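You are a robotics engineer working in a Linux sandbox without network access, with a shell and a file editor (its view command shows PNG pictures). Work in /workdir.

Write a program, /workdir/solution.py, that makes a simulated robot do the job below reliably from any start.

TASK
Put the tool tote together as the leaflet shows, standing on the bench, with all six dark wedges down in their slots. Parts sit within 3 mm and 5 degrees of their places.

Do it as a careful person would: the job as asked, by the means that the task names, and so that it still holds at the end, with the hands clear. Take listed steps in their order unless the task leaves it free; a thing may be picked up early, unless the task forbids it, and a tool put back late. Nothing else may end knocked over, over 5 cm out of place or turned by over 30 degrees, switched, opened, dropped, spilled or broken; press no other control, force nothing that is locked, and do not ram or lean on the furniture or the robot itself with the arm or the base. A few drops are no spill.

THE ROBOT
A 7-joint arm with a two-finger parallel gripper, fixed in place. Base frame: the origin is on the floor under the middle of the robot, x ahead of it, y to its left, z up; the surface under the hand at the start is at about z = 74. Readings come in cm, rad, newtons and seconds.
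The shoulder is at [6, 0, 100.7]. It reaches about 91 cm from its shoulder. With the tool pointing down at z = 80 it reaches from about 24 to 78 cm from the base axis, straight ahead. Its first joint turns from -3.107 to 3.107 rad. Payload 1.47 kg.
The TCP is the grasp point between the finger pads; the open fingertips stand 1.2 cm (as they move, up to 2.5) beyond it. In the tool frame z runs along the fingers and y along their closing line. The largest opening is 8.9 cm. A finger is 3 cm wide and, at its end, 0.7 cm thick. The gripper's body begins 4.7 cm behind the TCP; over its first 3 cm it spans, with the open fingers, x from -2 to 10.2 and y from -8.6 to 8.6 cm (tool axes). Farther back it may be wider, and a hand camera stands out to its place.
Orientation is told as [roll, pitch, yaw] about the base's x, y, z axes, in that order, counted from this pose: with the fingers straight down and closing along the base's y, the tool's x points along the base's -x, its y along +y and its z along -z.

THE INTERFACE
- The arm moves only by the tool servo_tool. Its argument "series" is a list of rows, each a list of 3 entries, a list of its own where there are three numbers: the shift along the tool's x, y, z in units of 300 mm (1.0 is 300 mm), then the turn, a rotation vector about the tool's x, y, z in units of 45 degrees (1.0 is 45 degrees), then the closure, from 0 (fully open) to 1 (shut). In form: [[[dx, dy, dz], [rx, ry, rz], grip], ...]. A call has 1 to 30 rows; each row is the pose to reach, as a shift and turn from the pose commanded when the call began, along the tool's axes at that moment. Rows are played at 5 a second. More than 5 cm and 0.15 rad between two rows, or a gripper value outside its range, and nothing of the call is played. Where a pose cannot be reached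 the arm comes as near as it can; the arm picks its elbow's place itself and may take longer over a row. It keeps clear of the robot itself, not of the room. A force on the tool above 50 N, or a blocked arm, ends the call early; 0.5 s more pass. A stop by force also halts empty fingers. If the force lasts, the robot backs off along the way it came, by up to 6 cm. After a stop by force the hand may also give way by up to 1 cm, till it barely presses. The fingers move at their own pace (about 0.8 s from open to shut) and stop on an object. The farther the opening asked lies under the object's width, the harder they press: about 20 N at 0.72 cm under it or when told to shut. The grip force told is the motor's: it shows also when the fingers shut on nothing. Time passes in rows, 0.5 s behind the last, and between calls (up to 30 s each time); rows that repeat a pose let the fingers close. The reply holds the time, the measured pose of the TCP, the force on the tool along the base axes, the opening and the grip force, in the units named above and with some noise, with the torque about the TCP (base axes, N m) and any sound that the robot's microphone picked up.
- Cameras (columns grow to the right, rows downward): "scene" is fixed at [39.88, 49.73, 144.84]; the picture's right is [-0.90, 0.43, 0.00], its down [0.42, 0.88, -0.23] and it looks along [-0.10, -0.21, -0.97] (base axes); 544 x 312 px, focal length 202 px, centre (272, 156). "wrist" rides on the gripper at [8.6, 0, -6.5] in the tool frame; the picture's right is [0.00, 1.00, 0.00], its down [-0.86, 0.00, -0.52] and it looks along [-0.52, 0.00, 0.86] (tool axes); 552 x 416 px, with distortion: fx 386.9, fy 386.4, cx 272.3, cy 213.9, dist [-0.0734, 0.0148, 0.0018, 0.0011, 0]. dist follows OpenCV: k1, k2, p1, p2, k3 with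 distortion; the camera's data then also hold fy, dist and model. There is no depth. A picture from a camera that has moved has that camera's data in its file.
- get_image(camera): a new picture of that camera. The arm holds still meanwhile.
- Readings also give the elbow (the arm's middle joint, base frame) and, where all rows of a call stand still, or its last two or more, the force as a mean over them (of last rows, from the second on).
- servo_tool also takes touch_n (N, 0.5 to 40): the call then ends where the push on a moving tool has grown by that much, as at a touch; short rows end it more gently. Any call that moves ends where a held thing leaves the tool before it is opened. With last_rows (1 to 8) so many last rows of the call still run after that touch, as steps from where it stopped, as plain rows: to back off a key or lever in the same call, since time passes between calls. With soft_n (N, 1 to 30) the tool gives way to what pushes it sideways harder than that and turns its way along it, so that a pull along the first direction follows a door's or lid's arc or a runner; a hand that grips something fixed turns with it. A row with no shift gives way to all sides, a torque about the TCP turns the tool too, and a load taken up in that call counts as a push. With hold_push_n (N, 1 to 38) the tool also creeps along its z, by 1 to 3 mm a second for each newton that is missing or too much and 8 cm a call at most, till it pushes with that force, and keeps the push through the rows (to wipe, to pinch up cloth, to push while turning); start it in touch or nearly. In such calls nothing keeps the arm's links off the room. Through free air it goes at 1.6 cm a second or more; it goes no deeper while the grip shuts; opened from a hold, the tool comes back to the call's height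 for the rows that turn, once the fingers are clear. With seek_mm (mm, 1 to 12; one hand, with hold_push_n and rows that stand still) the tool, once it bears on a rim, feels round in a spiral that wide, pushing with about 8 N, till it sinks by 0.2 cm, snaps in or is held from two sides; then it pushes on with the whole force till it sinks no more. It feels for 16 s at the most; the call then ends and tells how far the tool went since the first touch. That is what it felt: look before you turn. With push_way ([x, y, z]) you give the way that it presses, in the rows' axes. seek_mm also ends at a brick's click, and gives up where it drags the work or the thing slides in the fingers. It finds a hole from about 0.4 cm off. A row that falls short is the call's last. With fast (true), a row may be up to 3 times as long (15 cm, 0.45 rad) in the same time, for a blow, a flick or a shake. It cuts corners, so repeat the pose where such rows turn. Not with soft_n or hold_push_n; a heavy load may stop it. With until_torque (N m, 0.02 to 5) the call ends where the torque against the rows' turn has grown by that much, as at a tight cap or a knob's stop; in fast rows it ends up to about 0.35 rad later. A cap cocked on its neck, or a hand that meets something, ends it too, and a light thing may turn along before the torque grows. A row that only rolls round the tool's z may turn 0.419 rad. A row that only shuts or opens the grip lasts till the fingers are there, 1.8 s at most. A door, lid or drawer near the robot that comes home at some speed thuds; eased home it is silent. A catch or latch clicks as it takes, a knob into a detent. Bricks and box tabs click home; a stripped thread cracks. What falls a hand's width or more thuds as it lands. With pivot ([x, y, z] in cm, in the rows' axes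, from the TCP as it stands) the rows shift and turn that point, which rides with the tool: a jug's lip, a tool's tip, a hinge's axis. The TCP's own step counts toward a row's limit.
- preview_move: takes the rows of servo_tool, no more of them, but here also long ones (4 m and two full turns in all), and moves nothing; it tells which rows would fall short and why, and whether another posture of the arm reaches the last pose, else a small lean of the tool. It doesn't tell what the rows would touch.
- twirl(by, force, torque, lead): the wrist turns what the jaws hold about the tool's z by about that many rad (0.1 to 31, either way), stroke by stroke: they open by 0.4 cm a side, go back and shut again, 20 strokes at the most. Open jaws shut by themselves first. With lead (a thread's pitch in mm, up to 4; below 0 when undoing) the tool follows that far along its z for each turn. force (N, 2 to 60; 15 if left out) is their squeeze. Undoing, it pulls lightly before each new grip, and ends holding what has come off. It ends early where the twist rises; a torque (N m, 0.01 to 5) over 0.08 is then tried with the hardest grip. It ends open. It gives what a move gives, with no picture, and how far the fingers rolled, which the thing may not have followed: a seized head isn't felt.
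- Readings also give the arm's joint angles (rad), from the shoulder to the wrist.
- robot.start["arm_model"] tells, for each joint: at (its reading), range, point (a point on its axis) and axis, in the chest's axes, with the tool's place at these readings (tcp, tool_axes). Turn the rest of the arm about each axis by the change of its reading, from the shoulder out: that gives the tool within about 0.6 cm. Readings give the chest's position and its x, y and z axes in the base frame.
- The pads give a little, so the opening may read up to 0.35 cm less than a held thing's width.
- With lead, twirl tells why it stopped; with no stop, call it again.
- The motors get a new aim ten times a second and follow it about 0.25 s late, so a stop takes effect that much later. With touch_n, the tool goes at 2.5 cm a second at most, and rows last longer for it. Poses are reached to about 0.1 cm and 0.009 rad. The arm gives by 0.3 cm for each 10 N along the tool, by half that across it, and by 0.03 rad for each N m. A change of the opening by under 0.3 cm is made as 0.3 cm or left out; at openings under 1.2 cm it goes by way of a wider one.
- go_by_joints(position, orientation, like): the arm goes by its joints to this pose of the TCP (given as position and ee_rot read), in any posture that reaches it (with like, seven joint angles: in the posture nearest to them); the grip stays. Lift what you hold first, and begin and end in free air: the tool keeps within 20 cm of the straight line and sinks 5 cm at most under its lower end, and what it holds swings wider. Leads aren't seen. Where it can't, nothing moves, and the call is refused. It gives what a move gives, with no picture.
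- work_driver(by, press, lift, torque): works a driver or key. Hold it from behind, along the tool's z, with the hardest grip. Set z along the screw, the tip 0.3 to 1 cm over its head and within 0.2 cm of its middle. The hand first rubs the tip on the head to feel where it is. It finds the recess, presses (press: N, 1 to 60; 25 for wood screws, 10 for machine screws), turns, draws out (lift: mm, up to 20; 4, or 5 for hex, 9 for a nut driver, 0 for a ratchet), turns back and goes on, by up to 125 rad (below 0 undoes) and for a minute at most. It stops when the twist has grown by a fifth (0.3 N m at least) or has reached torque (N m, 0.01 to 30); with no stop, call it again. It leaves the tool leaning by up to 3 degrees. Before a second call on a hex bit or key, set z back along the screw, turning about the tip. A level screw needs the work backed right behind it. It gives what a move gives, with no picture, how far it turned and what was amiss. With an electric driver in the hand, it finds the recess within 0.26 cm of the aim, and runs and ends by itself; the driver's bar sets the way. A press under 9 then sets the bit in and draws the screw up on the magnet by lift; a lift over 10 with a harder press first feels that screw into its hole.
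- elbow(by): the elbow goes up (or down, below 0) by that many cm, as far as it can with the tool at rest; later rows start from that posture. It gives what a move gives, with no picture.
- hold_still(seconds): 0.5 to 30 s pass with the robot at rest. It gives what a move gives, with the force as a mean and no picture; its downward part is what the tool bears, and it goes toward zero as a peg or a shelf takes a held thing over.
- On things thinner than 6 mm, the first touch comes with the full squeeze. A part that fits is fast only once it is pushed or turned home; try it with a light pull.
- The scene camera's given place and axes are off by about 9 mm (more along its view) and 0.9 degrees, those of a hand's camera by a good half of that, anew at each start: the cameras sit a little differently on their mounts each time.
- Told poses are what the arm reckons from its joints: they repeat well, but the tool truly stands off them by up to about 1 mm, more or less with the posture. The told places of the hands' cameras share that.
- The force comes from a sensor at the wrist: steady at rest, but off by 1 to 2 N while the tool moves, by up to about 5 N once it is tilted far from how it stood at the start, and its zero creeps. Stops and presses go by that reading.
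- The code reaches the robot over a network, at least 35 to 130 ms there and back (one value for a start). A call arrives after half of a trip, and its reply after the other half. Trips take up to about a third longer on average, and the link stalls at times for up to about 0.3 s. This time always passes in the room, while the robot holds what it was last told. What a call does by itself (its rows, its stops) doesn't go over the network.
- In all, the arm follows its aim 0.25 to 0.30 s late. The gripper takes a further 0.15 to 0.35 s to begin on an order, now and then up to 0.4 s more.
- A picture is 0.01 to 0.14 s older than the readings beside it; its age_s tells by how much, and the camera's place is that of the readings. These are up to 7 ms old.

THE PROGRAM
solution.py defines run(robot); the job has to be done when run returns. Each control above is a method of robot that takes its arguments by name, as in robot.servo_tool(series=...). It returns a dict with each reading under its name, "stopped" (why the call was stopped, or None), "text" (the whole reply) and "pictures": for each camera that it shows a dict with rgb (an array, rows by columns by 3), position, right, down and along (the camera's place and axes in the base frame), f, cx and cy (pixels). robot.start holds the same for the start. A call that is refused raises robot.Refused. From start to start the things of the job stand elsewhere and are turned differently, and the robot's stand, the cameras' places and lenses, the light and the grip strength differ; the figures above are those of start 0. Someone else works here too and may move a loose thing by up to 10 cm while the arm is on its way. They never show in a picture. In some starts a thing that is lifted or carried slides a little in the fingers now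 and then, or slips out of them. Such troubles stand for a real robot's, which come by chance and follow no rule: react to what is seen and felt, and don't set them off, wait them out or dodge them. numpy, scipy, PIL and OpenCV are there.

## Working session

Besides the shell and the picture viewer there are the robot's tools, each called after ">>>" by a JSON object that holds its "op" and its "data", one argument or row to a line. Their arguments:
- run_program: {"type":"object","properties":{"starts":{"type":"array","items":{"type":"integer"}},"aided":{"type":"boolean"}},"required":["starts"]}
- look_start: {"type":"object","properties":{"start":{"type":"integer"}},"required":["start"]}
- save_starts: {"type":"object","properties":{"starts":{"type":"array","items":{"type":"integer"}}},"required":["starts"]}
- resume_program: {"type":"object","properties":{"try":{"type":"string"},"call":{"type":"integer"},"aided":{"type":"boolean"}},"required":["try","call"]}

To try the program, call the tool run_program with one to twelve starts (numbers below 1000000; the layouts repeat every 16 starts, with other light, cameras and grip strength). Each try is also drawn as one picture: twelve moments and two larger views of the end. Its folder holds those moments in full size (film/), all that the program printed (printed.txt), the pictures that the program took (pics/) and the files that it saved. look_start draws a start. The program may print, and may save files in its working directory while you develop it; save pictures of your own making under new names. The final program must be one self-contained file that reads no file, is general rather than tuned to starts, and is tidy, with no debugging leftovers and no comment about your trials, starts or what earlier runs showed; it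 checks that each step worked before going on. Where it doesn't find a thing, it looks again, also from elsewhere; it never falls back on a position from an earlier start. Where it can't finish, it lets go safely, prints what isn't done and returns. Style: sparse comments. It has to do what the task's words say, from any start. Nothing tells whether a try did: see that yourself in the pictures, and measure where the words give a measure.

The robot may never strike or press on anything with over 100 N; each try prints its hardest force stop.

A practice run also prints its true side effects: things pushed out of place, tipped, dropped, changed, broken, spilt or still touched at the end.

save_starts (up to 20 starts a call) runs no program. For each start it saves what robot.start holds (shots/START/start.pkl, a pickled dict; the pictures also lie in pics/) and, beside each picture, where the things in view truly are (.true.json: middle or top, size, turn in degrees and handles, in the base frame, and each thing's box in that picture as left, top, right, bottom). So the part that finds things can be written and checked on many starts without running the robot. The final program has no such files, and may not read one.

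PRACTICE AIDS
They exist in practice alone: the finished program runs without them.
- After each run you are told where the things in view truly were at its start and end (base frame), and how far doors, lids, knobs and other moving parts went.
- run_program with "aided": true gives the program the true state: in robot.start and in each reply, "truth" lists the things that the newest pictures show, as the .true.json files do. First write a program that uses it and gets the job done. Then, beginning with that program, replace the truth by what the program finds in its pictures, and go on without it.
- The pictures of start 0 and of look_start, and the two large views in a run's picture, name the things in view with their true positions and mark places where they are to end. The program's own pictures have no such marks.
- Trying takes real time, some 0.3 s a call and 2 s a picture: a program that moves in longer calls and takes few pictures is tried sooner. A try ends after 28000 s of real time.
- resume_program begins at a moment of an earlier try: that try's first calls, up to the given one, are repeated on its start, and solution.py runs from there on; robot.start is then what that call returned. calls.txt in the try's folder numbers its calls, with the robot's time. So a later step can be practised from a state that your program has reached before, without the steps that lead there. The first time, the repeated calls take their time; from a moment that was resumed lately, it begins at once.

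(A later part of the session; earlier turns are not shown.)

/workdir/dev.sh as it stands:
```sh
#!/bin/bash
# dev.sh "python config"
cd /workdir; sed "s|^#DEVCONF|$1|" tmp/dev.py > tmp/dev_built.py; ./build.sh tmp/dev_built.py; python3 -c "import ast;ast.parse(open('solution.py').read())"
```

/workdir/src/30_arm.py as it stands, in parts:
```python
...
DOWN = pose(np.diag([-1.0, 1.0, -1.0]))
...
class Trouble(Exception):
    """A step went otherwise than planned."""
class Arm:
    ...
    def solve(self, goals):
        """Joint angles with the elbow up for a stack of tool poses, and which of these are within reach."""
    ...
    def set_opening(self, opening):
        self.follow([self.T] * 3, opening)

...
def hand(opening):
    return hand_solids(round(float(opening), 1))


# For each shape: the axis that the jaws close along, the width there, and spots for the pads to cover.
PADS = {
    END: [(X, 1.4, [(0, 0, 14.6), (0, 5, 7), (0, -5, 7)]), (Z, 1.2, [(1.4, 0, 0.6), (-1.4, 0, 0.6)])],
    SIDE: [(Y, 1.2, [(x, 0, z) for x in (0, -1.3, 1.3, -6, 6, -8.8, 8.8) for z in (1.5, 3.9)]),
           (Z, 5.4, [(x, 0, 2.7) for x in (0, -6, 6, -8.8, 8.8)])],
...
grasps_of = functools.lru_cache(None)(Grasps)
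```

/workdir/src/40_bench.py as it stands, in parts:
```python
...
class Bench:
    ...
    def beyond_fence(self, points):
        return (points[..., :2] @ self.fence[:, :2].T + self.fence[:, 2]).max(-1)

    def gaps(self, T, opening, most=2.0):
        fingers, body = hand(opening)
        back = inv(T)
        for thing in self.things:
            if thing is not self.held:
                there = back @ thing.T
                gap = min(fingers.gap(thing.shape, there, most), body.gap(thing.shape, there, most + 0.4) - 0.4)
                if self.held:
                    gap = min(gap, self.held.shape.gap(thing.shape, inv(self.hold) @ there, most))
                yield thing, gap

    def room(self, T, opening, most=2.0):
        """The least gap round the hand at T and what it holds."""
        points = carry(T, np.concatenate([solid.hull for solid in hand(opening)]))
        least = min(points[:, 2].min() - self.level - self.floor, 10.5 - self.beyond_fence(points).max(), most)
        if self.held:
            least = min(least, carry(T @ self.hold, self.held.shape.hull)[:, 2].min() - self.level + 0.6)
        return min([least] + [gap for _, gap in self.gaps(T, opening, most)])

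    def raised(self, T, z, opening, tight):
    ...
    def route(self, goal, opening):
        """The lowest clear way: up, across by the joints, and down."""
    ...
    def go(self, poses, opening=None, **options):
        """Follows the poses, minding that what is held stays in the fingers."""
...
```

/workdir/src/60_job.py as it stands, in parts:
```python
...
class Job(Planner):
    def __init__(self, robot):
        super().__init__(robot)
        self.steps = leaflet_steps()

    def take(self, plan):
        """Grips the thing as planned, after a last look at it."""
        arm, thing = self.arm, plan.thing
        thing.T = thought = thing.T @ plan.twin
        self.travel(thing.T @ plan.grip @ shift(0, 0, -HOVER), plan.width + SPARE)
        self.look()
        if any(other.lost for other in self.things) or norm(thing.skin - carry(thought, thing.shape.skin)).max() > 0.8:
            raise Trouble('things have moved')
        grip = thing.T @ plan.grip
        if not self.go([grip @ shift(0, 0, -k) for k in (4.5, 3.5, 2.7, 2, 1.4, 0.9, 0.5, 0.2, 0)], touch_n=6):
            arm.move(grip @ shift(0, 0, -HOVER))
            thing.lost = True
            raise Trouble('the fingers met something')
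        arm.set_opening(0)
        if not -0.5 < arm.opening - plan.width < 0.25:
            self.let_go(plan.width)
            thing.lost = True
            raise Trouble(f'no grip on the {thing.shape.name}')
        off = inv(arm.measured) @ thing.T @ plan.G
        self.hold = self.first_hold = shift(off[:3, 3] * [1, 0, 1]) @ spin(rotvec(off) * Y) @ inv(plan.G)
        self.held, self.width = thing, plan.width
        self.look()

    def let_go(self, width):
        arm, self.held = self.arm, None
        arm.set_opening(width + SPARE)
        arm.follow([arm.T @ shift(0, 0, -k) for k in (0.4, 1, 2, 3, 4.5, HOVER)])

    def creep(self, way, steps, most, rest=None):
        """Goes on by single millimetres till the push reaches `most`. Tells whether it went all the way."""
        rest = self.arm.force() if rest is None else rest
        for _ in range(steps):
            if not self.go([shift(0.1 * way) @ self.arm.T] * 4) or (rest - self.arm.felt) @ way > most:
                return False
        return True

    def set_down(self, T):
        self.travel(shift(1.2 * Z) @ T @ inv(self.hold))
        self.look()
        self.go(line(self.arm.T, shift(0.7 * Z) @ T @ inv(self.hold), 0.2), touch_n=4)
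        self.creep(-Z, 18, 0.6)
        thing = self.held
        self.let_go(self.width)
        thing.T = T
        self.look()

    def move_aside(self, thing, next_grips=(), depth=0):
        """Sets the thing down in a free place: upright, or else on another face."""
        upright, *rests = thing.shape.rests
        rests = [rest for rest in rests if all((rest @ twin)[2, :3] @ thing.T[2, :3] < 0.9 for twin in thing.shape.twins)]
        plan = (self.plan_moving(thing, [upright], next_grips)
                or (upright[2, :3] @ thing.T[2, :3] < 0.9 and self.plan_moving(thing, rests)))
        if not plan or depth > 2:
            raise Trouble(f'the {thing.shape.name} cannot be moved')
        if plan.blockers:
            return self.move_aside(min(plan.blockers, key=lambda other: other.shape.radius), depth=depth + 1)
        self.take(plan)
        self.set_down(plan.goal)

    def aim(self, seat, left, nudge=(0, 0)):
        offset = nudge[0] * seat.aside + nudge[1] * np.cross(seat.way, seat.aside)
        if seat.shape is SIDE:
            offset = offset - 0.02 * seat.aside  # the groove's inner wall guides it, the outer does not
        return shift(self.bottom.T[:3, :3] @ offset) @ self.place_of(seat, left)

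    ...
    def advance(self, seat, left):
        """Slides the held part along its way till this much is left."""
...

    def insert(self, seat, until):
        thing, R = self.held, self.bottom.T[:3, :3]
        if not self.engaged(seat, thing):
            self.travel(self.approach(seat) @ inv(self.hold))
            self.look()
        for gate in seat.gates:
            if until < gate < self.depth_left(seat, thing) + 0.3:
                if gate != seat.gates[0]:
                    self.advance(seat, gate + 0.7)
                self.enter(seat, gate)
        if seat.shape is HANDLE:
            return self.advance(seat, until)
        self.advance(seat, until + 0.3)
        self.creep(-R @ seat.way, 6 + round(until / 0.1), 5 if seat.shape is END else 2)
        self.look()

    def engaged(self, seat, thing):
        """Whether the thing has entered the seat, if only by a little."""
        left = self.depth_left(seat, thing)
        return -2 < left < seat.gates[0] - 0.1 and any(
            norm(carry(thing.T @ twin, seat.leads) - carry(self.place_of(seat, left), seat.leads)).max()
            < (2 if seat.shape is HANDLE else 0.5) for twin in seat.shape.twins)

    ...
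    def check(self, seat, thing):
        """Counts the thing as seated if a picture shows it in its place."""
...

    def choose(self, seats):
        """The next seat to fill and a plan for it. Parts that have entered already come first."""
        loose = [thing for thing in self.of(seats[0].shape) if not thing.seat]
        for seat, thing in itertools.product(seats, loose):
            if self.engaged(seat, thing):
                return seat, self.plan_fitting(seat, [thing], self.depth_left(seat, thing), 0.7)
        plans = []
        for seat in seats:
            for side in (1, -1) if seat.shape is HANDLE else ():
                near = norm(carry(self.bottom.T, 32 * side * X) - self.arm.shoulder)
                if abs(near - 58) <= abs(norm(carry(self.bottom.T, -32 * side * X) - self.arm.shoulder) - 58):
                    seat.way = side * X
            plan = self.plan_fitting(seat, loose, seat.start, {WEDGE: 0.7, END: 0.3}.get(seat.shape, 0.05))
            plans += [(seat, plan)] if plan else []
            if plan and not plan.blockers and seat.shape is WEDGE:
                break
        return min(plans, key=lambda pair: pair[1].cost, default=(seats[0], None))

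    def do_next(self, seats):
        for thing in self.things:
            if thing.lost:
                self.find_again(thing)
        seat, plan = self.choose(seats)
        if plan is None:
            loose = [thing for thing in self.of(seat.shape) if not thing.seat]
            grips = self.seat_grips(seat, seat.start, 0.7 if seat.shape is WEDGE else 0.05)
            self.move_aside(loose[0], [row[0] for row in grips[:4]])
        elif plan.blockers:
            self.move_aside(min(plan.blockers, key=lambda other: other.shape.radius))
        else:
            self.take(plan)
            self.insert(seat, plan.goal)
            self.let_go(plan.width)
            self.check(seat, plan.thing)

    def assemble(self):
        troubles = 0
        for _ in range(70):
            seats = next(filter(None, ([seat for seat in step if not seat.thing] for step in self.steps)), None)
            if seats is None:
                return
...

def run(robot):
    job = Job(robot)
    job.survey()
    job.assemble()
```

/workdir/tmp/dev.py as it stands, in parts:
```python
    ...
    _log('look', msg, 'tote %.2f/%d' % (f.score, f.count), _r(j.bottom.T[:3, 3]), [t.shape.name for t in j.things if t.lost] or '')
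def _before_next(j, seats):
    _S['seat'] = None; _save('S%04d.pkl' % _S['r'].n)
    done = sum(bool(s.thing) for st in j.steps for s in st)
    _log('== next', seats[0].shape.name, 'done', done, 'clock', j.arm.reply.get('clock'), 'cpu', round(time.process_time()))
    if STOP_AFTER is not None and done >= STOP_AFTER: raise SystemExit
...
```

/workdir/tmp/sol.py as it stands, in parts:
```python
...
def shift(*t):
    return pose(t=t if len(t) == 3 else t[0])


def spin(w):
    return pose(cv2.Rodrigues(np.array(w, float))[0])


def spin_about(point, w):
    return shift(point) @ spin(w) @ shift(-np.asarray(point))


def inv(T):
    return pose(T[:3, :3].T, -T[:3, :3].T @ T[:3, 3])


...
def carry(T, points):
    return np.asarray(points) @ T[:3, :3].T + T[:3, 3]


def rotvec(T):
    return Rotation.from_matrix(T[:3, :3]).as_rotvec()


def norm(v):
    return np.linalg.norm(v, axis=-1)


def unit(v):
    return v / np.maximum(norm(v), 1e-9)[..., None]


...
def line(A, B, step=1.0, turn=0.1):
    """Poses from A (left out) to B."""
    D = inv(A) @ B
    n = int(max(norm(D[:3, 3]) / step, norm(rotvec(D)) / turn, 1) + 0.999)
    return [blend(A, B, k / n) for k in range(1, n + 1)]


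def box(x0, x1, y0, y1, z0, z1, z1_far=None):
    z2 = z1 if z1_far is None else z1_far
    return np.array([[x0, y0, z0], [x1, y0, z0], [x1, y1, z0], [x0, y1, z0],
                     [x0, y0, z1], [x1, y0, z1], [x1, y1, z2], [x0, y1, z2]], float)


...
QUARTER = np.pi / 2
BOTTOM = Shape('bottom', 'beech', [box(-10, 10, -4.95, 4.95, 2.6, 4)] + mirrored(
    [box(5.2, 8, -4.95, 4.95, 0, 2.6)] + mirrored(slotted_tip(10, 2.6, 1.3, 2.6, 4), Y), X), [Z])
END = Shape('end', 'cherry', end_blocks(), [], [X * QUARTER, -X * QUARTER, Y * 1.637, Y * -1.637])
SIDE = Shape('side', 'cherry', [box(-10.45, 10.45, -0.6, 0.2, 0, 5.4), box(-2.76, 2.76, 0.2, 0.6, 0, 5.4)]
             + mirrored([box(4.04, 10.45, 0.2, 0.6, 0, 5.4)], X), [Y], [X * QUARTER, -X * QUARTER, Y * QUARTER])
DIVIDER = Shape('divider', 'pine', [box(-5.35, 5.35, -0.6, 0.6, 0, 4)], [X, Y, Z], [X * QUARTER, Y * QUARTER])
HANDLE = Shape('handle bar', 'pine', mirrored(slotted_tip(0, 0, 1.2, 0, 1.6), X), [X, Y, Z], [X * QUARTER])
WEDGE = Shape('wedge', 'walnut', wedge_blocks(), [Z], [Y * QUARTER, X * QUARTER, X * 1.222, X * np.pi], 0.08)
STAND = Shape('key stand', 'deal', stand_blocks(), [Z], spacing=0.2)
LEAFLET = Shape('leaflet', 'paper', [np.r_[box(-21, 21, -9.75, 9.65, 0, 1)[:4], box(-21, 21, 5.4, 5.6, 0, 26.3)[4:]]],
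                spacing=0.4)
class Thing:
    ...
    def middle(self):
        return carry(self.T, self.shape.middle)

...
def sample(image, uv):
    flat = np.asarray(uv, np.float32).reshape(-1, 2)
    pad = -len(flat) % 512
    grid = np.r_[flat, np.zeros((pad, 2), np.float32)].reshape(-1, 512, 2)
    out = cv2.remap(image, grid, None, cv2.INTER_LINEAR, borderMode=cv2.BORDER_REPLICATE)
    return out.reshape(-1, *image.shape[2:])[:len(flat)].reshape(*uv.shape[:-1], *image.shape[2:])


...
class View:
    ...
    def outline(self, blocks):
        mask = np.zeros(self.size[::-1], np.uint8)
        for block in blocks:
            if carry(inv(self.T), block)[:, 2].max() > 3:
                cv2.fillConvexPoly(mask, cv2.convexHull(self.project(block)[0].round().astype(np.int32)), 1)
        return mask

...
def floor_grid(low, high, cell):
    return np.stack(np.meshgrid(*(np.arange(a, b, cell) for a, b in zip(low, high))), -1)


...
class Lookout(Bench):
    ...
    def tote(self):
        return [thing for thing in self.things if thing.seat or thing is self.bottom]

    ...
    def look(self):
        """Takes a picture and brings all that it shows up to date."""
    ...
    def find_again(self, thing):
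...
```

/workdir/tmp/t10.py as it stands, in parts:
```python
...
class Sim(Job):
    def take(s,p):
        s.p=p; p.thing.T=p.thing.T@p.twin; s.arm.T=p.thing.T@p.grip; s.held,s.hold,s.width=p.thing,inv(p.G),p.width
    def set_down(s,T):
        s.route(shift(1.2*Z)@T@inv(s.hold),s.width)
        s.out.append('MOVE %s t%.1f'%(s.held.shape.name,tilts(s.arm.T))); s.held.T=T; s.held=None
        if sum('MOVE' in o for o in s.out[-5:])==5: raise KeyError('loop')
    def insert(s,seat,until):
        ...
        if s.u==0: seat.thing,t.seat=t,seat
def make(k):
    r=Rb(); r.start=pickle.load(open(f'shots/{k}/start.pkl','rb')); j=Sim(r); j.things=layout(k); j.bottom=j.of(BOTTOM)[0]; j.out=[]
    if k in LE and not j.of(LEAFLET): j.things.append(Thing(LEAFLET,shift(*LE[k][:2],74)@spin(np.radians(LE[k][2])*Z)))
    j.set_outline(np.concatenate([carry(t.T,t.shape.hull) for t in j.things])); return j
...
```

View /workdir/tmp/v.png

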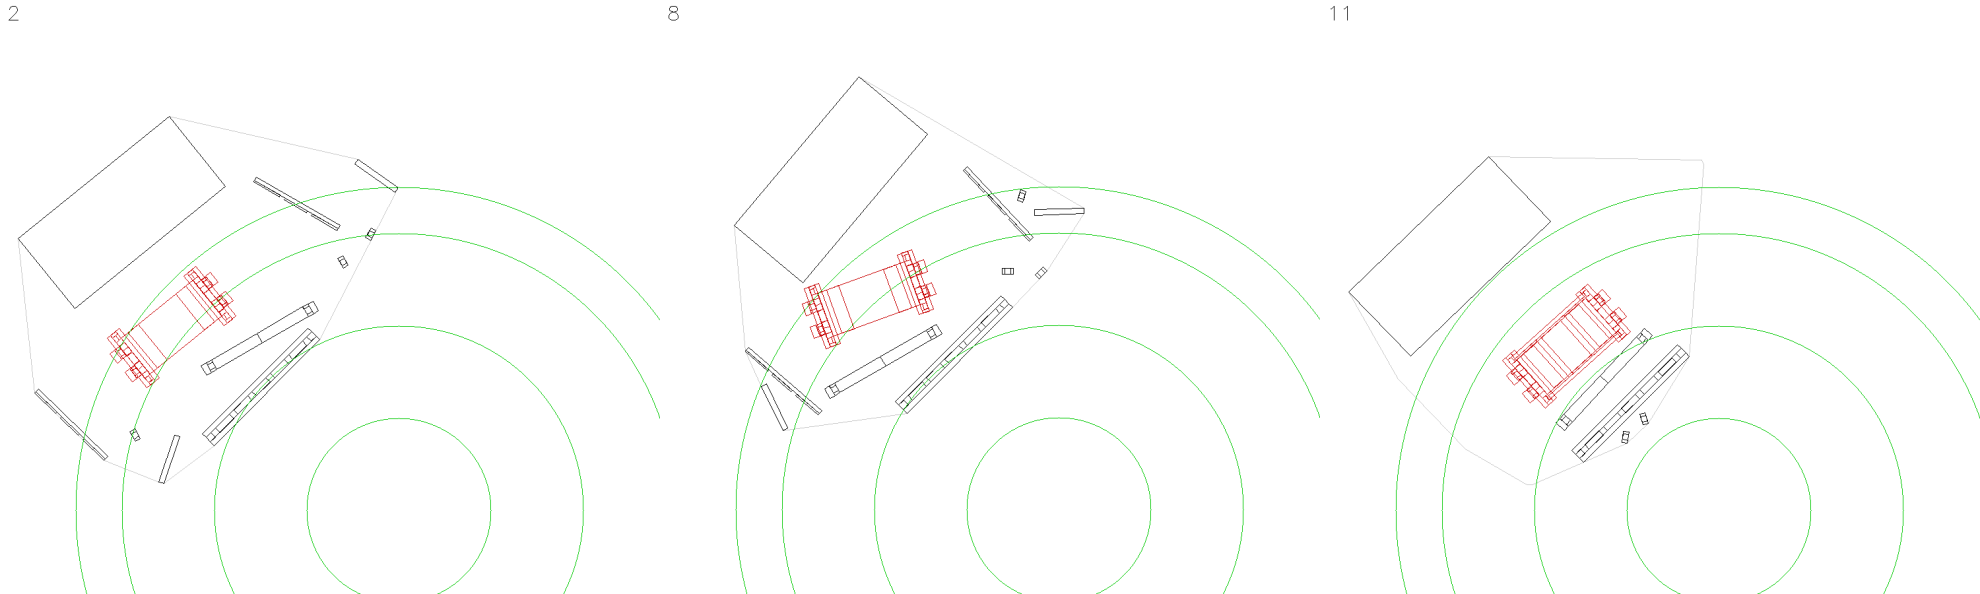

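```bash
cd /workdir; cp -r src tmp/src_bak1; cat > src/50_plan.py <<'E'

# ---------------------------------------------------------------- planning

HOVER, SPARE = 6.0, 1.4
FIXTURES = (STAND, LEAFLET)


class Seat:
    """Where a part belongs in the bottom's frame, and the straight way in.

    way points back out. gates are the depths still to go at which the part has to enter something.
    leads are the points of the part that enter first; each follows a host, the seat of another part.
    """

    def __init__(self, step, shape, T, way, aside, start, gates, leads, hosts=()):
        self.step, self.shape, self.T, self.way, self.aside, self.start = step, shape, T, way, aside, start
        self.gates, self.leads, self.hosts = gates, np.array(leads, float), hosts
        self.steepest = {WEDGE: 0.7, END: 0.3}.get(shape, 0.05)
        self.short = 0.7 if shape is WEDGE else 0.0  # a wedge drops the last bit, where the fingers cannot follow
        self.thing = None


def leaflet_steps():
    signs = (1, -1)

    def place(x, y, z, quarters):
        return shift(x, y, z) @ spin(quarters * QUARTER * Z)

    ends = [Seat(0, END, place(10.7 * s, 0, 0, s + 1), s * X, Z, 5.8, [4.0], [(0.7, 2.6 * t, 3.3) for t in signs])
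            for s in signs]
    wedges = [Seat(1, WEDGE, place(12.085 * s, 2.6 * t, 1.8, s - 1), Z, s * X, 3.0, [2.2], [(0, 0, 0)])
              for s in signs for t in signs]
    sides = [Seat(2, SIDE, place(0, 5.6 * t, 2.6, t + 1), Z, t * Y, 11.0, [9.85],
                  [(-10.45 * s * t, 0, 0) for s in signs], ends) for t in signs]
    dividers = [Seat(3, DIVIDER, place(3.4 * s, 0, 4, s), Z, -s * X, 4.9, [4.0],
                     [(5.35 * s * t, 0, 0) for t in signs], sides) for s in signs]
    handle = Seat(4, HANDLE, shift(0, 0, 13.4), X, Z, 26.4, [25.4, 4.0], [(10.7 * s, 0, 0.8) for s in signs], ends)
    keys = [Seat(5, WEDGE, place(12.085 * s, 0, 12.8, s - 1), Z, s * X, 4.2, [2.2], [(0, 0, 0)], [handle])
            for s in signs]
    return [ends, wedges, sides, dividers, [handle], keys]


def tilts(poses):
    return np.arccos(np.clip(-poses[..., 2, 2], -1, 1))


@functools.lru_cache(None)
def clear_grips(step):
    """Which grips leave room between the hand and the parts that are in place by this step."""
    steps = leaflet_steps()
    seat = steps[step][0]
    parts = [Thing(BOTTOM, np.eye(4))] + [other for seats in steps[:step + 1] for other in seats if other is not seat]
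    grasps = grasps_of(seat.shape)
    clear = tilts(seat.T @ grasps.G) < seat.steepest
    for i in np.nonzero(clear & (seat.shape is not HANDLE))[0]:
        home, width = shift(seat.short * seat.way) @ seat.T @ grasps.G[i], grasps.width[i]
        stages = [(home, width), (home, width + SPARE), (home @ shift(0, 0, -3), width + SPARE),
                  (shift((seat.start - seat.short) * seat.way) @ home, width)]
        clear[i] = all(hand_gap(part.shape, inv(T) @ part.T, opening, 0.3) > 0.2
                       for T, opening in stages for part in parts)
    return clear


def working_poses():
    """The farthest poses of the hand round the tote, in the bottom's frame."""
    poses = [shift(15.4, y, 12) @ spin(0.26 * Y) for y in (2.6, -2.6)] + [shift(13.5, 0, 24), shift(19, 0, 16.5)]
    return np.array([spin((turn + np.pi) * Z) @ T @ spin(np.pi * Z) @ DOWN for turn in (0, np.pi) for T in poses])


class Plan:
    """Take the thing, seen as `twin`, at `grip` in its frame; hold it by G; bring it to `goal`."""

    def __init__(self, thing, twin, G, width, goal, cost, blockers, skew=np.eye(4)):
        self.thing, self.twin, self.G, self.width, self.goal = thing, twin, G, width, goal
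        self.cost, self.blockers, self.grip = cost + 1.5 * len(blockers), blockers, G @ skew


class Planner(Lookout):
    def __init__(self, robot):
        super().__init__(robot)
        self.steps, self.site = leaflet_steps(), None

    def loose(self, shape=None):
        return [thing for thing in self.things if thing not in self.tote()
                and thing.shape not in FIXTURES and shape in (None, thing.shape)]

    def open_seats(self, shape=None):
        """The empty seats of the first step that has any."""
        steps = ([seat for seat in step if not seat.thing and shape in (None, seat.shape)] for step in self.steps)
        return next(filter(None, steps), [])

    def tote_to_be(self):
        site = self.bottom.T if self.site is None else self.site
        return [Thing(BOTTOM, site)] + [Thing(seat.shape, site @ seat.T) for step in self.steps[:3] for seat in step]

    def place_of(self, seat, left=0.0):
        """The seat's pose as its hosts really stand, with a depth left to go."""
        T = self.bottom.T @ seat.T
        if seat.hosts and all(host.thing for host in seat.hosts):
            drawn = carry(T, seat.leads)
            real = np.array([carry(host.thing.T @ inv(host.T) @ seat.T, lead)
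                             for host, lead in zip(seat.hosts, seat.leads)])
            turn = np.cross(unit(drawn[-1] - drawn[0]), unit(real[-1] - real[0]))
            T = shift(real.mean(0)) @ spin(turn) @ shift(-drawn.mean(0)) @ T
        return T @ shift(left * seat.way @ seat.T[:3, :3])

    def approach(self, seat):
        """Where a part waits before it goes in."""
        aside = self.bottom.T[:3, :3] @ seat.aside * (1.6 if seat.shape is WEDGE else 0.5)
        return shift(aside) @ self.place_of(seat, seat.start)

    def depth_left(self, seat, thing):
        mark = seat.leads.mean(0) if seat.shape is END else seat.shape.middle
        return (carry(inv(self.place_of(seat)) @ thing.T, mark) - mark) @ (seat.way @ seat.T[:3, :3])

    def workable(self, poses, widths, steepest=1.1, backs=(HOVER, 0)):
        """Which tool poses are steep enough, clear of the bench and within reach, as is the way back from them."""
        good, widths = tilts(poses) < steepest, np.broadcast_to(widths, len(poses))
        for width in np.unique(widths):
            points = np.concatenate([solid.hull for opening in (width, width + SPARE) for solid in hand(opening)])
            some = good & (widths == width)
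            good[some] = (poses[some, 2, :3] @ points.T).min(1) + poses[some, 2, 3] > self.level + 0.17
        for back in backs:
            if good.any():
                good[good] = self.arm.solve(poses[good] @ shift(0, 0, -back))[1]
        return good

    def hindrances(self, poses, width, fixed):
        """The loose things in the way of the open hand at these poses, or None if a fixed thing is."""
        found, fixtures = set(), [thing for thing in self.things if thing.shape in FIXTURES]
        for T in poses:
            def near(things, gap):
                return {t for t in things if hand_gap(t.shape, inv(T) @ t.T, width + SPARE, 0.5) < gap}

            if (self.beyond_fence(carry(T, hand(width + SPARE)[1].hull)).max() > 10
                    or near(fixed, 0.15) or near(fixtures, 0.45)):
                return None
            found |= near(set(self.loose()) - set(fixed), 0.45)
        return found

    def in_the_way_of(self, grip, width, fixed):
        return self.hindrances([grip @ shift(0, 0, -back) for back in (0, 2, 4, HOVER)], width, fixed)

    def swept(self, shape, poses, gap=0.8):
        """The things other than the tote that a part would meet at these poses."""
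        return {thing for thing in self.things if thing not in self.tote()
                and any(shape.gap(thing.shape, inv(T) @ thing.T, 2) < gap for T in poses)}

    def grip_costs(self, shape, T):
        """Steep, broad grips over the middle are the best."""
        grasps = grasps_of(shape)
        poses = T @ grasps.G
        lever = norm((poses[:, :3, 3] + 1.5 * poses[:, :3, 2] - carry(T, shape.middle))[:, :2])
        hard_to_see = 0.9 * np.abs(grasps.G[:, 0, 1]) if shape is WEDGE else 0
        return tilts(poses) + 0.12 * lever - 0.7 * np.log(grasps.area) + hard_to_see

    def strokes(self, seat, left, homes):
        """For each grip on the bar, the depth left once the fingers have come up to an end."""
        way = self.bottom.T[:3, :3] @ seat.way
        along = (homes[:, :3, 3] - self.bottom.T[:3, 3]) @ way
        until = np.maximum(0, np.where(along + left > 11, 13.3, -8.1) - along)
        sees_tip = (homes[:, :3, 0] @ way < -0.9) & (np.abs(along + 7.5) < 0.8)
        for gate in seat.gates:
            if left > gate - 0.3:
                until = np.where(sees_tip, until, np.maximum(until, gate + 0.6))
        return until

    def seat_grips(self, seat, left):
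        """The grips that suit the seat, best first: index, cost and the depth that they leave."""
        grasps, place = grasps_of(seat.shape), self.place_of(seat)
        homes, way = place @ grasps.G, self.bottom.T[:3, :3] @ seat.way
        until = self.strokes(seat, left, homes) if seat.shape is HANDLE else np.full(len(homes), seat.short)
        good = clear_grips(seat.step) & ((until == seat.short) | (until < min(left, seat.gates[0]) - 2))
        for depth, backs in (np.full(len(homes), left), (1.5, 0)), (until, (HOVER, 0)):
            poses = homes[good]
            poses[:, :3, 3] += np.outer(depth[good], way)
            good[good] = self.workable(poses, grasps.width[good], backs=backs)
        costs = self.grip_costs(seat.shape, place) + until
        return sorted(((i, costs[i], until[i]) for i in np.nonzero(good)[0]), key=lambda row: row[1])

    def plan_fitting(self, seat, things, left):
        """The best way to bring one of these things to the seat, or None."""
        grasps, rows = grasps_of(seat.shape), self.seat_grips(seat, left)
        swept = self.swept(seat.shape, [self.place_of(seat, depth) for depth in np.linspace(0, left + 0.6, 12)])
        if not rows or (seat.shape is HANDLE and swept - set(self.loose())):
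            return None
        index, swept, options = np.array([row[0] for row in rows]), swept & set(self.loose()), []

        @functools.lru_cache(None)
        def at_seat(i, until):
            poses = [self.place_of(seat, depth) @ grasps.G[i] for depth in np.linspace(until, left, 4)]
            return self.hindrances(poses + [poses[0] @ shift(0, 0, -back) for back in (2, 4)], grasps.width[i],
                                   self.tote() if seat.shape is HANDLE else [])

        for thing, twin in itertools.product(things, seat.shape.twins):
            poses = thing.T @ twin @ grasps.G[index]
            far = 0.01 * norm(thing.middle - self.place_of(seat)[:3, 3])
            if left == seat.start or norm(rotvec(inv(self.place_of(seat)) @ thing.T @ twin)) < 1:
                options += [(rows[k][1] + tilts(poses[k]) + far, k, thing, twin)
                            for k in np.nonzero(self.workable(poses, grasps.width[index]))[0]]
        best = None
        for cost, k, thing, twin in sorted(options, key=lambda option: option[0]):
            if best and cost > best.cost - 0.2:
                break
            i, _, until = rows[k]
            G, width, there = grasps.G[i], grasps.width[i], at_seat(i, until)
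            here = None if there is None else self.in_the_way_of(thing.T @ twin @ G, width, [thing, *self.tote()])
            if here is not None:
                plan = Plan(thing, twin, G, width, until, cost, (here | there | swept) - {thing})
                best = plan if best is None or plan.cost < best.cost else best
        return best

    def next_grips(self, shape):
        """A few grips by which a thing of this shape can be brought to its next seat."""
        rows = [row for seat in self.open_seats(shape) for row in self.seat_grips(seat, seat.start)[:4]]
        return sorted({row[0] for row in rows})

    def stays_at_hand(self, shape, T, grips):
        """Whether a thing at T can be taken by one of these grips when the tote is built."""
        grasps, fixed = grasps_of(shape), self.tote_to_be()
        poses = np.concatenate([T @ twin @ grasps.G[grips] for twin in shape.twins])
        widths = np.tile(grasps.width[grips], len(shape.twins))
        return any(self.in_the_way_of(poses[k], widths[k], fixed) is not None
                   for k in np.nonzero(self.workable(poses, widths))[0])

    def free_spots(self, thing, rest):
        """Poses on the bench with room round them, clear of the work on the tote: the best ones and their costs."""
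        low, cell = self.outline.min(0) - 20, 0.5
        free = np.ones(((self.outline.max(0) + 20 - low) / cell).astype(int)[::-1], np.uint8)
        inside = np.zeros_like(free)

        def paint(image, points, value):
            cv2.fillConvexPoly(image, cv2.convexHull(((points[:, :2] - low) / cell).round().astype(np.int32)), value)

        paint(inside, self.outline, 1)
        reach = 18 if self.open_seats(END) else 15
        paint(free, np.r_[carry(self.bottom.T, BOTTOM.hull),
                          carry(self.tote_to_be()[0].T, box(-reach, reach, -7.5, 7.5, 0, 0))], 0)
        for other in self.things:
            if other is not thing:
                paint(free, carry(other.T, other.shape.hull), 0)
        room = cv2.distanceTransform(free, cv2.DIST_L2, 5) * cell * inside
        grid = floor_grid(self.outline.min(0), self.outline.max(0), 1.5).reshape(-1, 2)
        awkward = np.maximum(0, np.abs(norm(grid - self.arm.shoulder[:2]) - 48) - 12)
        skin, rows = np.r_[thing.shape.hull, thing.shape.skin[::len(thing.shape.skin) // 40]], []
        for turn in np.arange(24) * np.pi / 12:
            T = shift(0, 0, self.level) @ spin(turn * Z) @ rest
            least = sample(room, (grid[:, None] + carry(T, skin)[:, :2] - low) / cell).min(1)
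            costs = 0.012 * norm(grid - thing.middle[:2]) + 0.2 * awkward - 0.5 * np.minimum(least, 4.5)
            costs += 0.1 * norm(rotvec(inv(T) @ thing.T)) + np.where(least < 1.3, np.inf, 0)
            for _ in range(8):
                k = costs.argmin()
                rows.append((costs[k], shift(*grid[k], 0) @ T))
                costs[norm(grid - grid[k]) < 5] = np.inf
        rows = sorted((row for row in rows if row[0] < np.inf), key=lambda row: row[0])
        return np.array([T for _, T in rows]).reshape(-1, 4, 4), [cost for cost, _ in rows]

    def plan_moving(self, thing, rests, next_grips=()):
        """The best way to set the thing down elsewhere, in the first of these rests that can be had, or None."""
        shape, grasps = thing.shape, grasps_of(thing.shape)
        skews = [np.eye(4)] + [spin_about(1.5 * Z, angle * X) for angle in (0.2, -0.2, 0.4, -0.4)]
        for rest in rests:
            spots, spot_costs = self.free_spots(thing, rest)
            suits = functools.lru_cache(None)(lambda k: not next_grips or self.stays_at_hand(shape, spots[k], next_grips))
            costs = self.grip_costs(shape, thing.T) + tilts(rest @ grasps.G) ** 2
            for skew in skews if len(spots) else ():
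                good, best = self.workable(shift(*thing.middle[:2], self.level) @ rest @ grasps.G, grasps.width, backs=()), None
                good[good] = self.workable(thing.T @ grasps.G[good] @ skew, grasps.width[good])
                for i in sorted(np.nonzero(good)[0], key=lambda i: costs[i])[:300]:
                    if best and costs[i] + spot_costs[0] > best.cost - 0.4:
                        break
                    G, width = grasps.G[i], grasps.width[i]
                    here = self.in_the_way_of(thing.T @ G @ skew, width, [thing, *self.tote()])
                    for k in np.nonzero(self.workable(spots @ G, width))[0][:60] if here is not None else ():
                        if suits(k) and self.in_the_way_of(spots[k] @ G, width, self.tote()) in (set(), {thing}):
                            plan = Plan(thing, np.eye(4), G, width, spots[k], costs[i] + spot_costs[k], here, skew)
                            best = plan if best is None or plan.cost < best.cost else best
                            break
                if best:
                    return best

    def good_sites(self, sites, margin):
        """Yields those poses of the bottom at which all the work is within reach and clear of the fixtures."""
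        for some in np.array_split(sites, len(sites) // 100 + 1):
            poses = some[:, None] @ working_poses()
            poses[..., :3, 3] += margin * unit((poses[..., :3, 3] - self.arm.shoulder) * [1, 1, 0])
            reached = self.arm.solve(poses)[1].reshape(len(some), 2, -1)
            for site in some[reached[..., :3].all((1, 2)) & reached[..., 3].any(1)]:
                ends = [site @ shift(left * seat.way) @ seat.T for seat in self.steps[0] for left in (0, 3, 6)]
                hands = [site @ T @ shift(0, 0, k) for T in working_poses() for k in (0, 5)]
                if (not self.swept(END, ends, 0.3 + margin) - set(self.loose())
                        and self.hindrances(hands, 2.4, []) is not None):
                    yield site

    def plan_sliding(self):
        """The best way to slide the bottom to a good site, or None."""
        bottom, grasps, best = self.bottom, grasps_of(BOTTOM), None
        steps = np.arange(-13.5, 14, 1.5)
        moves = np.array(list(itertools.product(steps, steps, np.linspace(-0.6, 0.6, 13))))
        moves = moves[np.argsort(norm(moves * [1, 1, 12]))]
        sites = np.array([bottom.T @ shift(x, y, 0) @ spin(turn * Z) for x, y, turn in moves])
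        grips = sorted(np.nonzero((tilts(grasps.G) < 0.3) & (grasps.area > 2.5))[0], key=lambda i: tilts(grasps.G[i]))
        for site in itertools.islice(self.good_sites(sites, 2.0), 25):
            path, cost = line(bottom.T, site, 1.5), 0.2 * norm(carry(site, BOTTOM.hull) - carry(bottom.T, BOTTOM.hull)).max()
            swept = self.swept(BOTTOM, path)
            for i in grips if swept <= set(self.loose()) else ():
                G, width = grasps.G[i], grasps.width[i]
                if self.workable(np.array([bottom.T, site]) @ G, width).all():
                    here = self.in_the_way_of(bottom.T @ G, width, self.tote())
                    there = self.hindrances([T @ G for T in path], width, [])
                    if here is not None and there is not None:
                        plan = Plan(bottom, np.eye(4), G, width, site, cost, here | there | swept)
                        best = plan if best is None or plan.cost < best.cost else best
                        break
        return best
E
python3 - <<'E'
def sub(f,a,b):
    s=open(f).read(); assert a in s,(f,a); open(f,'w').write(s.replace(a,b,1))
sub('src/30_arm.py',"""# For each shape: the axis""","""def hand_gap(shape, T, opening, most):
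    \"\"\"How far the hand is from a shape at T in the tool's frame; its body keeps some more room.\"\"\"
    fingers, body = hand(opening)
    return min(fingers.gap(shape, T, most), body.gap(shape, T, most + 0.4) - 0.4)


# For each shape: the axis""")
sub('src/30_arm.py',"PADS = {\n","PADS = {\n    BOTTOM: [(Y, 2.6, [(x, y, 3.3) for x in (12.5, -12.5) for y in (2.6, -2.6)])],\n")
sub('src/40_bench.py',"""    def gaps(self, T, opening, most=2.0):
        fingers, body = hand(opening)
        back = inv(T)
        for thing in self.things:
            if thing is not self.held:
                there = back @ thing.T
                gap = min(fingers.gap(thing.shape, there, most), body.gap(thing.shape, there, most + 0.4) - 0.4)
                if self.held:
                    gap = min(gap, self.held.shape.gap(thing.shape, inv(self.hold) @ there, most))
                yield thing, gap

""","")
sub('src/40_bench.py',"""        return min([least] + [gap for _, gap in self.gaps(T, opening, most)])
""","""        for thing in self.things:
            if thing is not self.held:
                there = inv(T) @ thing.T
                least = min(least, hand_gap(thing.shape, there, opening, most))
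                if self.held:
                    least = min(least, self.held.shape.gap(thing.shape, inv(self.hold) @ there, most))
        return least
""")
s=open('src/60_job.py').read()
a=s.index("    def choose(self, seats):"); b=s.index("def run(robot):")
s=s[:a]+'''    def choose(self, seats):
        """The next seat to fill and a plan for it. Parts that have entered already come first."""
        loose, options = self.loose(seats[0].shape), []
        for seat, thing in itertools.product(seats, loose):
            if self.engaged(seat, thing):
                return seat, self.plan_fitting(seat, [thing], self.depth_left(seat, thing))
        for seat in seats:
            for seat.way in (X, -X) if seat.shape is HANDLE else (seat.way,):
                plan = self.plan_fitting(seat, loose, seat.start)
                options += [(plan, seat, seat.way)] if plan else []
        if not options:
            return seats[0], None
        plan, seat, seat.way = min(options, key=lambda option: option[0].cost)
        return seat, plan

    def prepare(self):
        """Makes one move that is better made before the ends stand. Tells whether there was any."""
        if not list(self.good_sites(self.bottom.T[None], 0.5)):
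            plan = self.plan_sliding()
            if plan:
                self.site = plan.goal
                self.carry_out(plan, self.slide)
                return True
        self.site = None
        for thing in self.loose():
            near = BOTTOM.gap(thing.shape, inv(self.bottom.T) @ thing.T, 12) < 12
            grips = self.next_grips(thing.shape) if near and thing.shape is not END else []
            if grips and thing not in self.put_aside and not self.stays_at_hand(thing.shape, thing.T, grips):
                self.put_aside.append(thing)
                self.move_aside(thing)
                return True
        return False

    def carry_out(self, plan, then, depth=0):
        """Takes the thing and goes on with it; but first clears away one thing that is in the way."""
        if plan.blockers:
            return self.move_aside(min(plan.blockers, key=lambda other: other.shape.radius), depth + 1)
        self.take(plan)
        then(plan.goal)

    def do_next(self):
        for thing in self.things:
            if thing.lost:
                self.find_again(thing)
        if len(self.tote()) == 1 and self.prepare():
            return
        seat, plan = self.choose(self.open_seats())
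        if plan:
            self.carry_out(plan, functools.partial(self.insert, seat))
        elif self.loose(seat.shape) and self.seat_grips(seat, seat.start):
            self.move_aside(min(self.loose(seat.shape), key=lambda thing: -thing.T[2, 2]))
        else:
            raise Trouble(f'no {seat.shape.name} can be brought to its place')

    def assemble(self):
        troubles = 0
        for _ in range(70):
            if not self.open_seats():
                return
            try:
                self.do_next()
            except Trouble as trouble:
                print(f'Trouble: {trouble}.')
                troubles += 1
                if troubles > 3 or self.held:
                    raise


'''+s[b:]
a=s.index("    def move_aside(self"); b=s.index("    def aim(self")
s=s[:a]+'''    def slide(self, T):
        """Slides the held bottom over the bench."""
        self.go(line(self.arm.T, T @ inv(self.hold), 0.3), touch_n=8)
        self.let_go()
        self.look()

    def move_aside(self, thing, depth=0):
        """Sets the thing down in a free place: upright, or else on another face."""
        upright, *rests = thing.shape.rests
        rests = [rest for rest in rests if all((rest @ twin)[2, :3] @ thing.T[2, :3] < 0.9 for twin in thing.shape.twins)]
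        standing = any((upright @ twin)[2, :3] @ thing.T[2, :3] > 0.9 for twin in thing.shape.twins)
        plan = (self.plan_moving(thing, [upright], self.next_grips(thing.shape)) or self.plan_moving(thing, [upright])
                or (not standing and self.plan_moving(thing, rests)))
        if not plan or depth > 3:
            raise Trouble(f'the {thing.shape.name} cannot be moved')
        self.carry_out(plan, self.set_down, depth)

'''+s[b:]
s=s.replace("        self.steps = leaflet_steps()\n","        self.put_aside = []\n")
s=s.replace("""    def let_go(self, width):
        arm, self.held = self.arm, None
        arm.set_opening(width + SPARE)""","""    def let_go(self):
        arm, self.held = self.arm, None
        arm.set_opening(self.width + SPARE)""").replace("self.let_go(self.width)","self.let_go()").replace("self.let_go(plan.width)","self.let_go()")
s=s.replace("""        arm.set_opening(0)
        if not -0.5""","""        arm.set_opening(0)
        self.width = plan.width
        if not -0.5""").replace("self.held, self.width = thing, plan.width","self.held = thing")
s=s.replace("""            return self.advance(seat, until)
        self.advance(seat, until + 0.3)
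        self.creep(-R @ seat.way, 6 + round(until / 0.1), 5 if seat.shape is END else 2)
        self.look()
""","""            self.advance(seat, until)
        else:
            self.advance(seat, until + 0.3)
            self.creep(-R @ seat.way, 6 + round(until / 0.1), 5 if seat.shape is END else 2)
        self.look()
        self.let_go()
        self.check(seat, thing)
""")
open('src/60_job.py','w').write(s)
t=open('tmp/t10.py').read()
a=t.index("    def insert("); b=t.index("def make(k)")
t=t[:a]+'''    def slide(s,T): s.out.append('SLIDE %s %.2f'%((inv(s.bottom.T)@T)[:2,3].round(1),rotvec(inv(s.bottom.T)@T)[2])); s.bottom.T=T; s.held=None
    def insert(s,seat,until):
        if not s.engaged(seat,s.held): s.route(s.approach(seat)@inv(s.hold),s.width)
        until=0 if seat.shape is WEDGE else until; t=s.held
        t.T=s.place_of(seat,until); s.out.append('%s%s%s'%(seat.shape.name[:3],' t%.1f'%tilts(t.T@s.p.G) if tilts(t.T@s.p.G)>.01 and seat.step!=1 else '',' %.1f'%until if until else '')); s.held=None
        if until==0: seat.thing,t.seat=t,seat
'''+t[b:]
t=t.replace("if sum('MOVE' in o for o in s.out[-5:])==5","if sum('MOVE' in o for o in s.out[-8:])==8").replace("s.p=p; p.thing.T=p.thing.T@p.twin; s.arm.T=p.thing.T@p.grip;","s.p=p; p.thing.T=p.thing.T@p.twin; s.arm.T=p.thing.T@p.grip; s.width=p.width;")
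open('tmp/t10.py','w').write(t)
sub('tmp/dev.py',"def _before_next(j, seats):\n","def _before_next(j):\n    seats = j.open_seats()\n")
E
./dev.sh "STOP_AFTER=None"; (timeout 500 python3 tmp/t10.py 4 2 0 1 3 5 6 7 > tmp/a.txt 2>&1 &  timeout 500 python3 tmp/t10.py 8 11 9 10 12 13 14 15 > tmp/b.txt 2>&1; wait); cat tmp/a.txt tmp/b.txt
```

```text
4 28 MOVE wedge t0.0; MOVE wedge t0.0; end; MOVE wedge t0.0; end; wed; wed; wed; wed; sid; sid; div; div; han 20.8; han 4.6; han; wed; wed
Trouble: no wedge can be brought to its place.
Trouble: no wedge can be brought to its place.
Trouble: no wedge can be brought to its place.
Trouble: no wedge can be brought to its place.
2 10 MOVE wedge t0.0; end; MOVE wedge t0.0; MOVE wedge t0.0; end; wed; wed; wed; FAIL no wedge can be brought to its place
0 6 MOVE divider t0.0; MOVE handle bar t0.0; end; end t0.3; wed; wed; wed; wed; sid; sid; div; div; han 20.8; han 4.6; han; wed; wed
1 7 MOVE handle bar t0.0; MOVE wedge t0.1; MOVE wedge t0.0; MOVE wedge t0.0; end; end t0.3; wed; wed; wed; wed; sid; sid; div; MOVE divider t0.3; div; han 20.8; han 4.6; han; wed; wed
3 5 MOVE divider t0.0; MOVE handle bar t0.2; end; MOVE wedge t0.0; MOVE wedge t0.0; end; wed; wed; wed; wed; sid; sid; div; div; han 20.8; han 4.6; han; wed; wed
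5 6 MOVE handle bar t0.0; MOVE wedge t0.0; MOVE wedge t0.0; end; MOVE wedge t0.3; end; wed; wed; wed; wed; sid; sid; div; div; han 20.8; han 4.6; han; wed; wed
6 6 MOVE divider t0.0; MOVE handle bar t0.0; MOVE wedge t0.3; MOVE wedge t0.0; end; MOVE wedge t0.0; end; wed; wed; wed; wed; sid; sid; div; MOVE divider t0.3; div; han 20.8; han 4.6; han; wed; wed
7 5 MOVE side t0.0; MOVE divider t0.0; MOVE wedge t0.0; end; end t0.3; wed; wed; wed; MOVE side t0.0; wed; sid; MOVE side t0.3; sid; div; div; han 20.8; han 4.6; han; wed; wed
Trouble: no wedge can be brought to its place.
Trouble: no wedge can be brought to its place.
Trouble: no wedge can be brought to its place.
Trouble: no wedge can be brought to its place.
8 13 end; MOVE handle bar t0.0; end t0.3; wed; wed; wed; FAIL no wedge can be brought to its place
11 5 MOVE handle bar t0.0; end; end; wed; wed; wed; wed; sid; sid; div; MOVE divider t0.3; div; han 20.8; han 4.6; han; wed; wed
9 12 end; MOVE end t0.0; MOVE divider t0.0; end; wed; wed; wed; wed; sid; sid; div; div; han 20.8; han 4.6; han; wed; wed
10 5 MOVE handle bar t0.0; end; end; wed; wed; wed; wed; sid; MOVE side t0.3; sid; div; MOVE divider t0.5; div; han 20.8; han 4.6; han; wed; wed
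12 4 MOVE handle bar t0.0; end; end; wed; wed; wed; wed; sid; sid; div; div; han 20.8; han 4.6; han; wed; wed
13 5 MOVE wedge t0.0; MOVE wedge t0.0; MOVE wedge t0.0; end; end; wed; wed; wed; wed; sid; sid; div; MOVE divider t0.3; div; han 20.8; han 4.6; han; wed; wed
14 9 MOVE handle bar t0.0; MOVE wedge t0.0; MOVE wedge t0.0; MOVE wedge t0.0; MOVE wedge t0.0; end; end; wed; wed; wed; wed; sid; sid; div; div; han 20.8; han 4.6; han; wed; wed
15 4 MOVE handle bar t0.0; end; MOVE wedge t0.0; end t0.3; wed; wed; wed; wed; sid; sid; MOVE divider t0.5; div; MOVE divider t0.5; div; han 20.8; han 4.6; han; wed; wed
```

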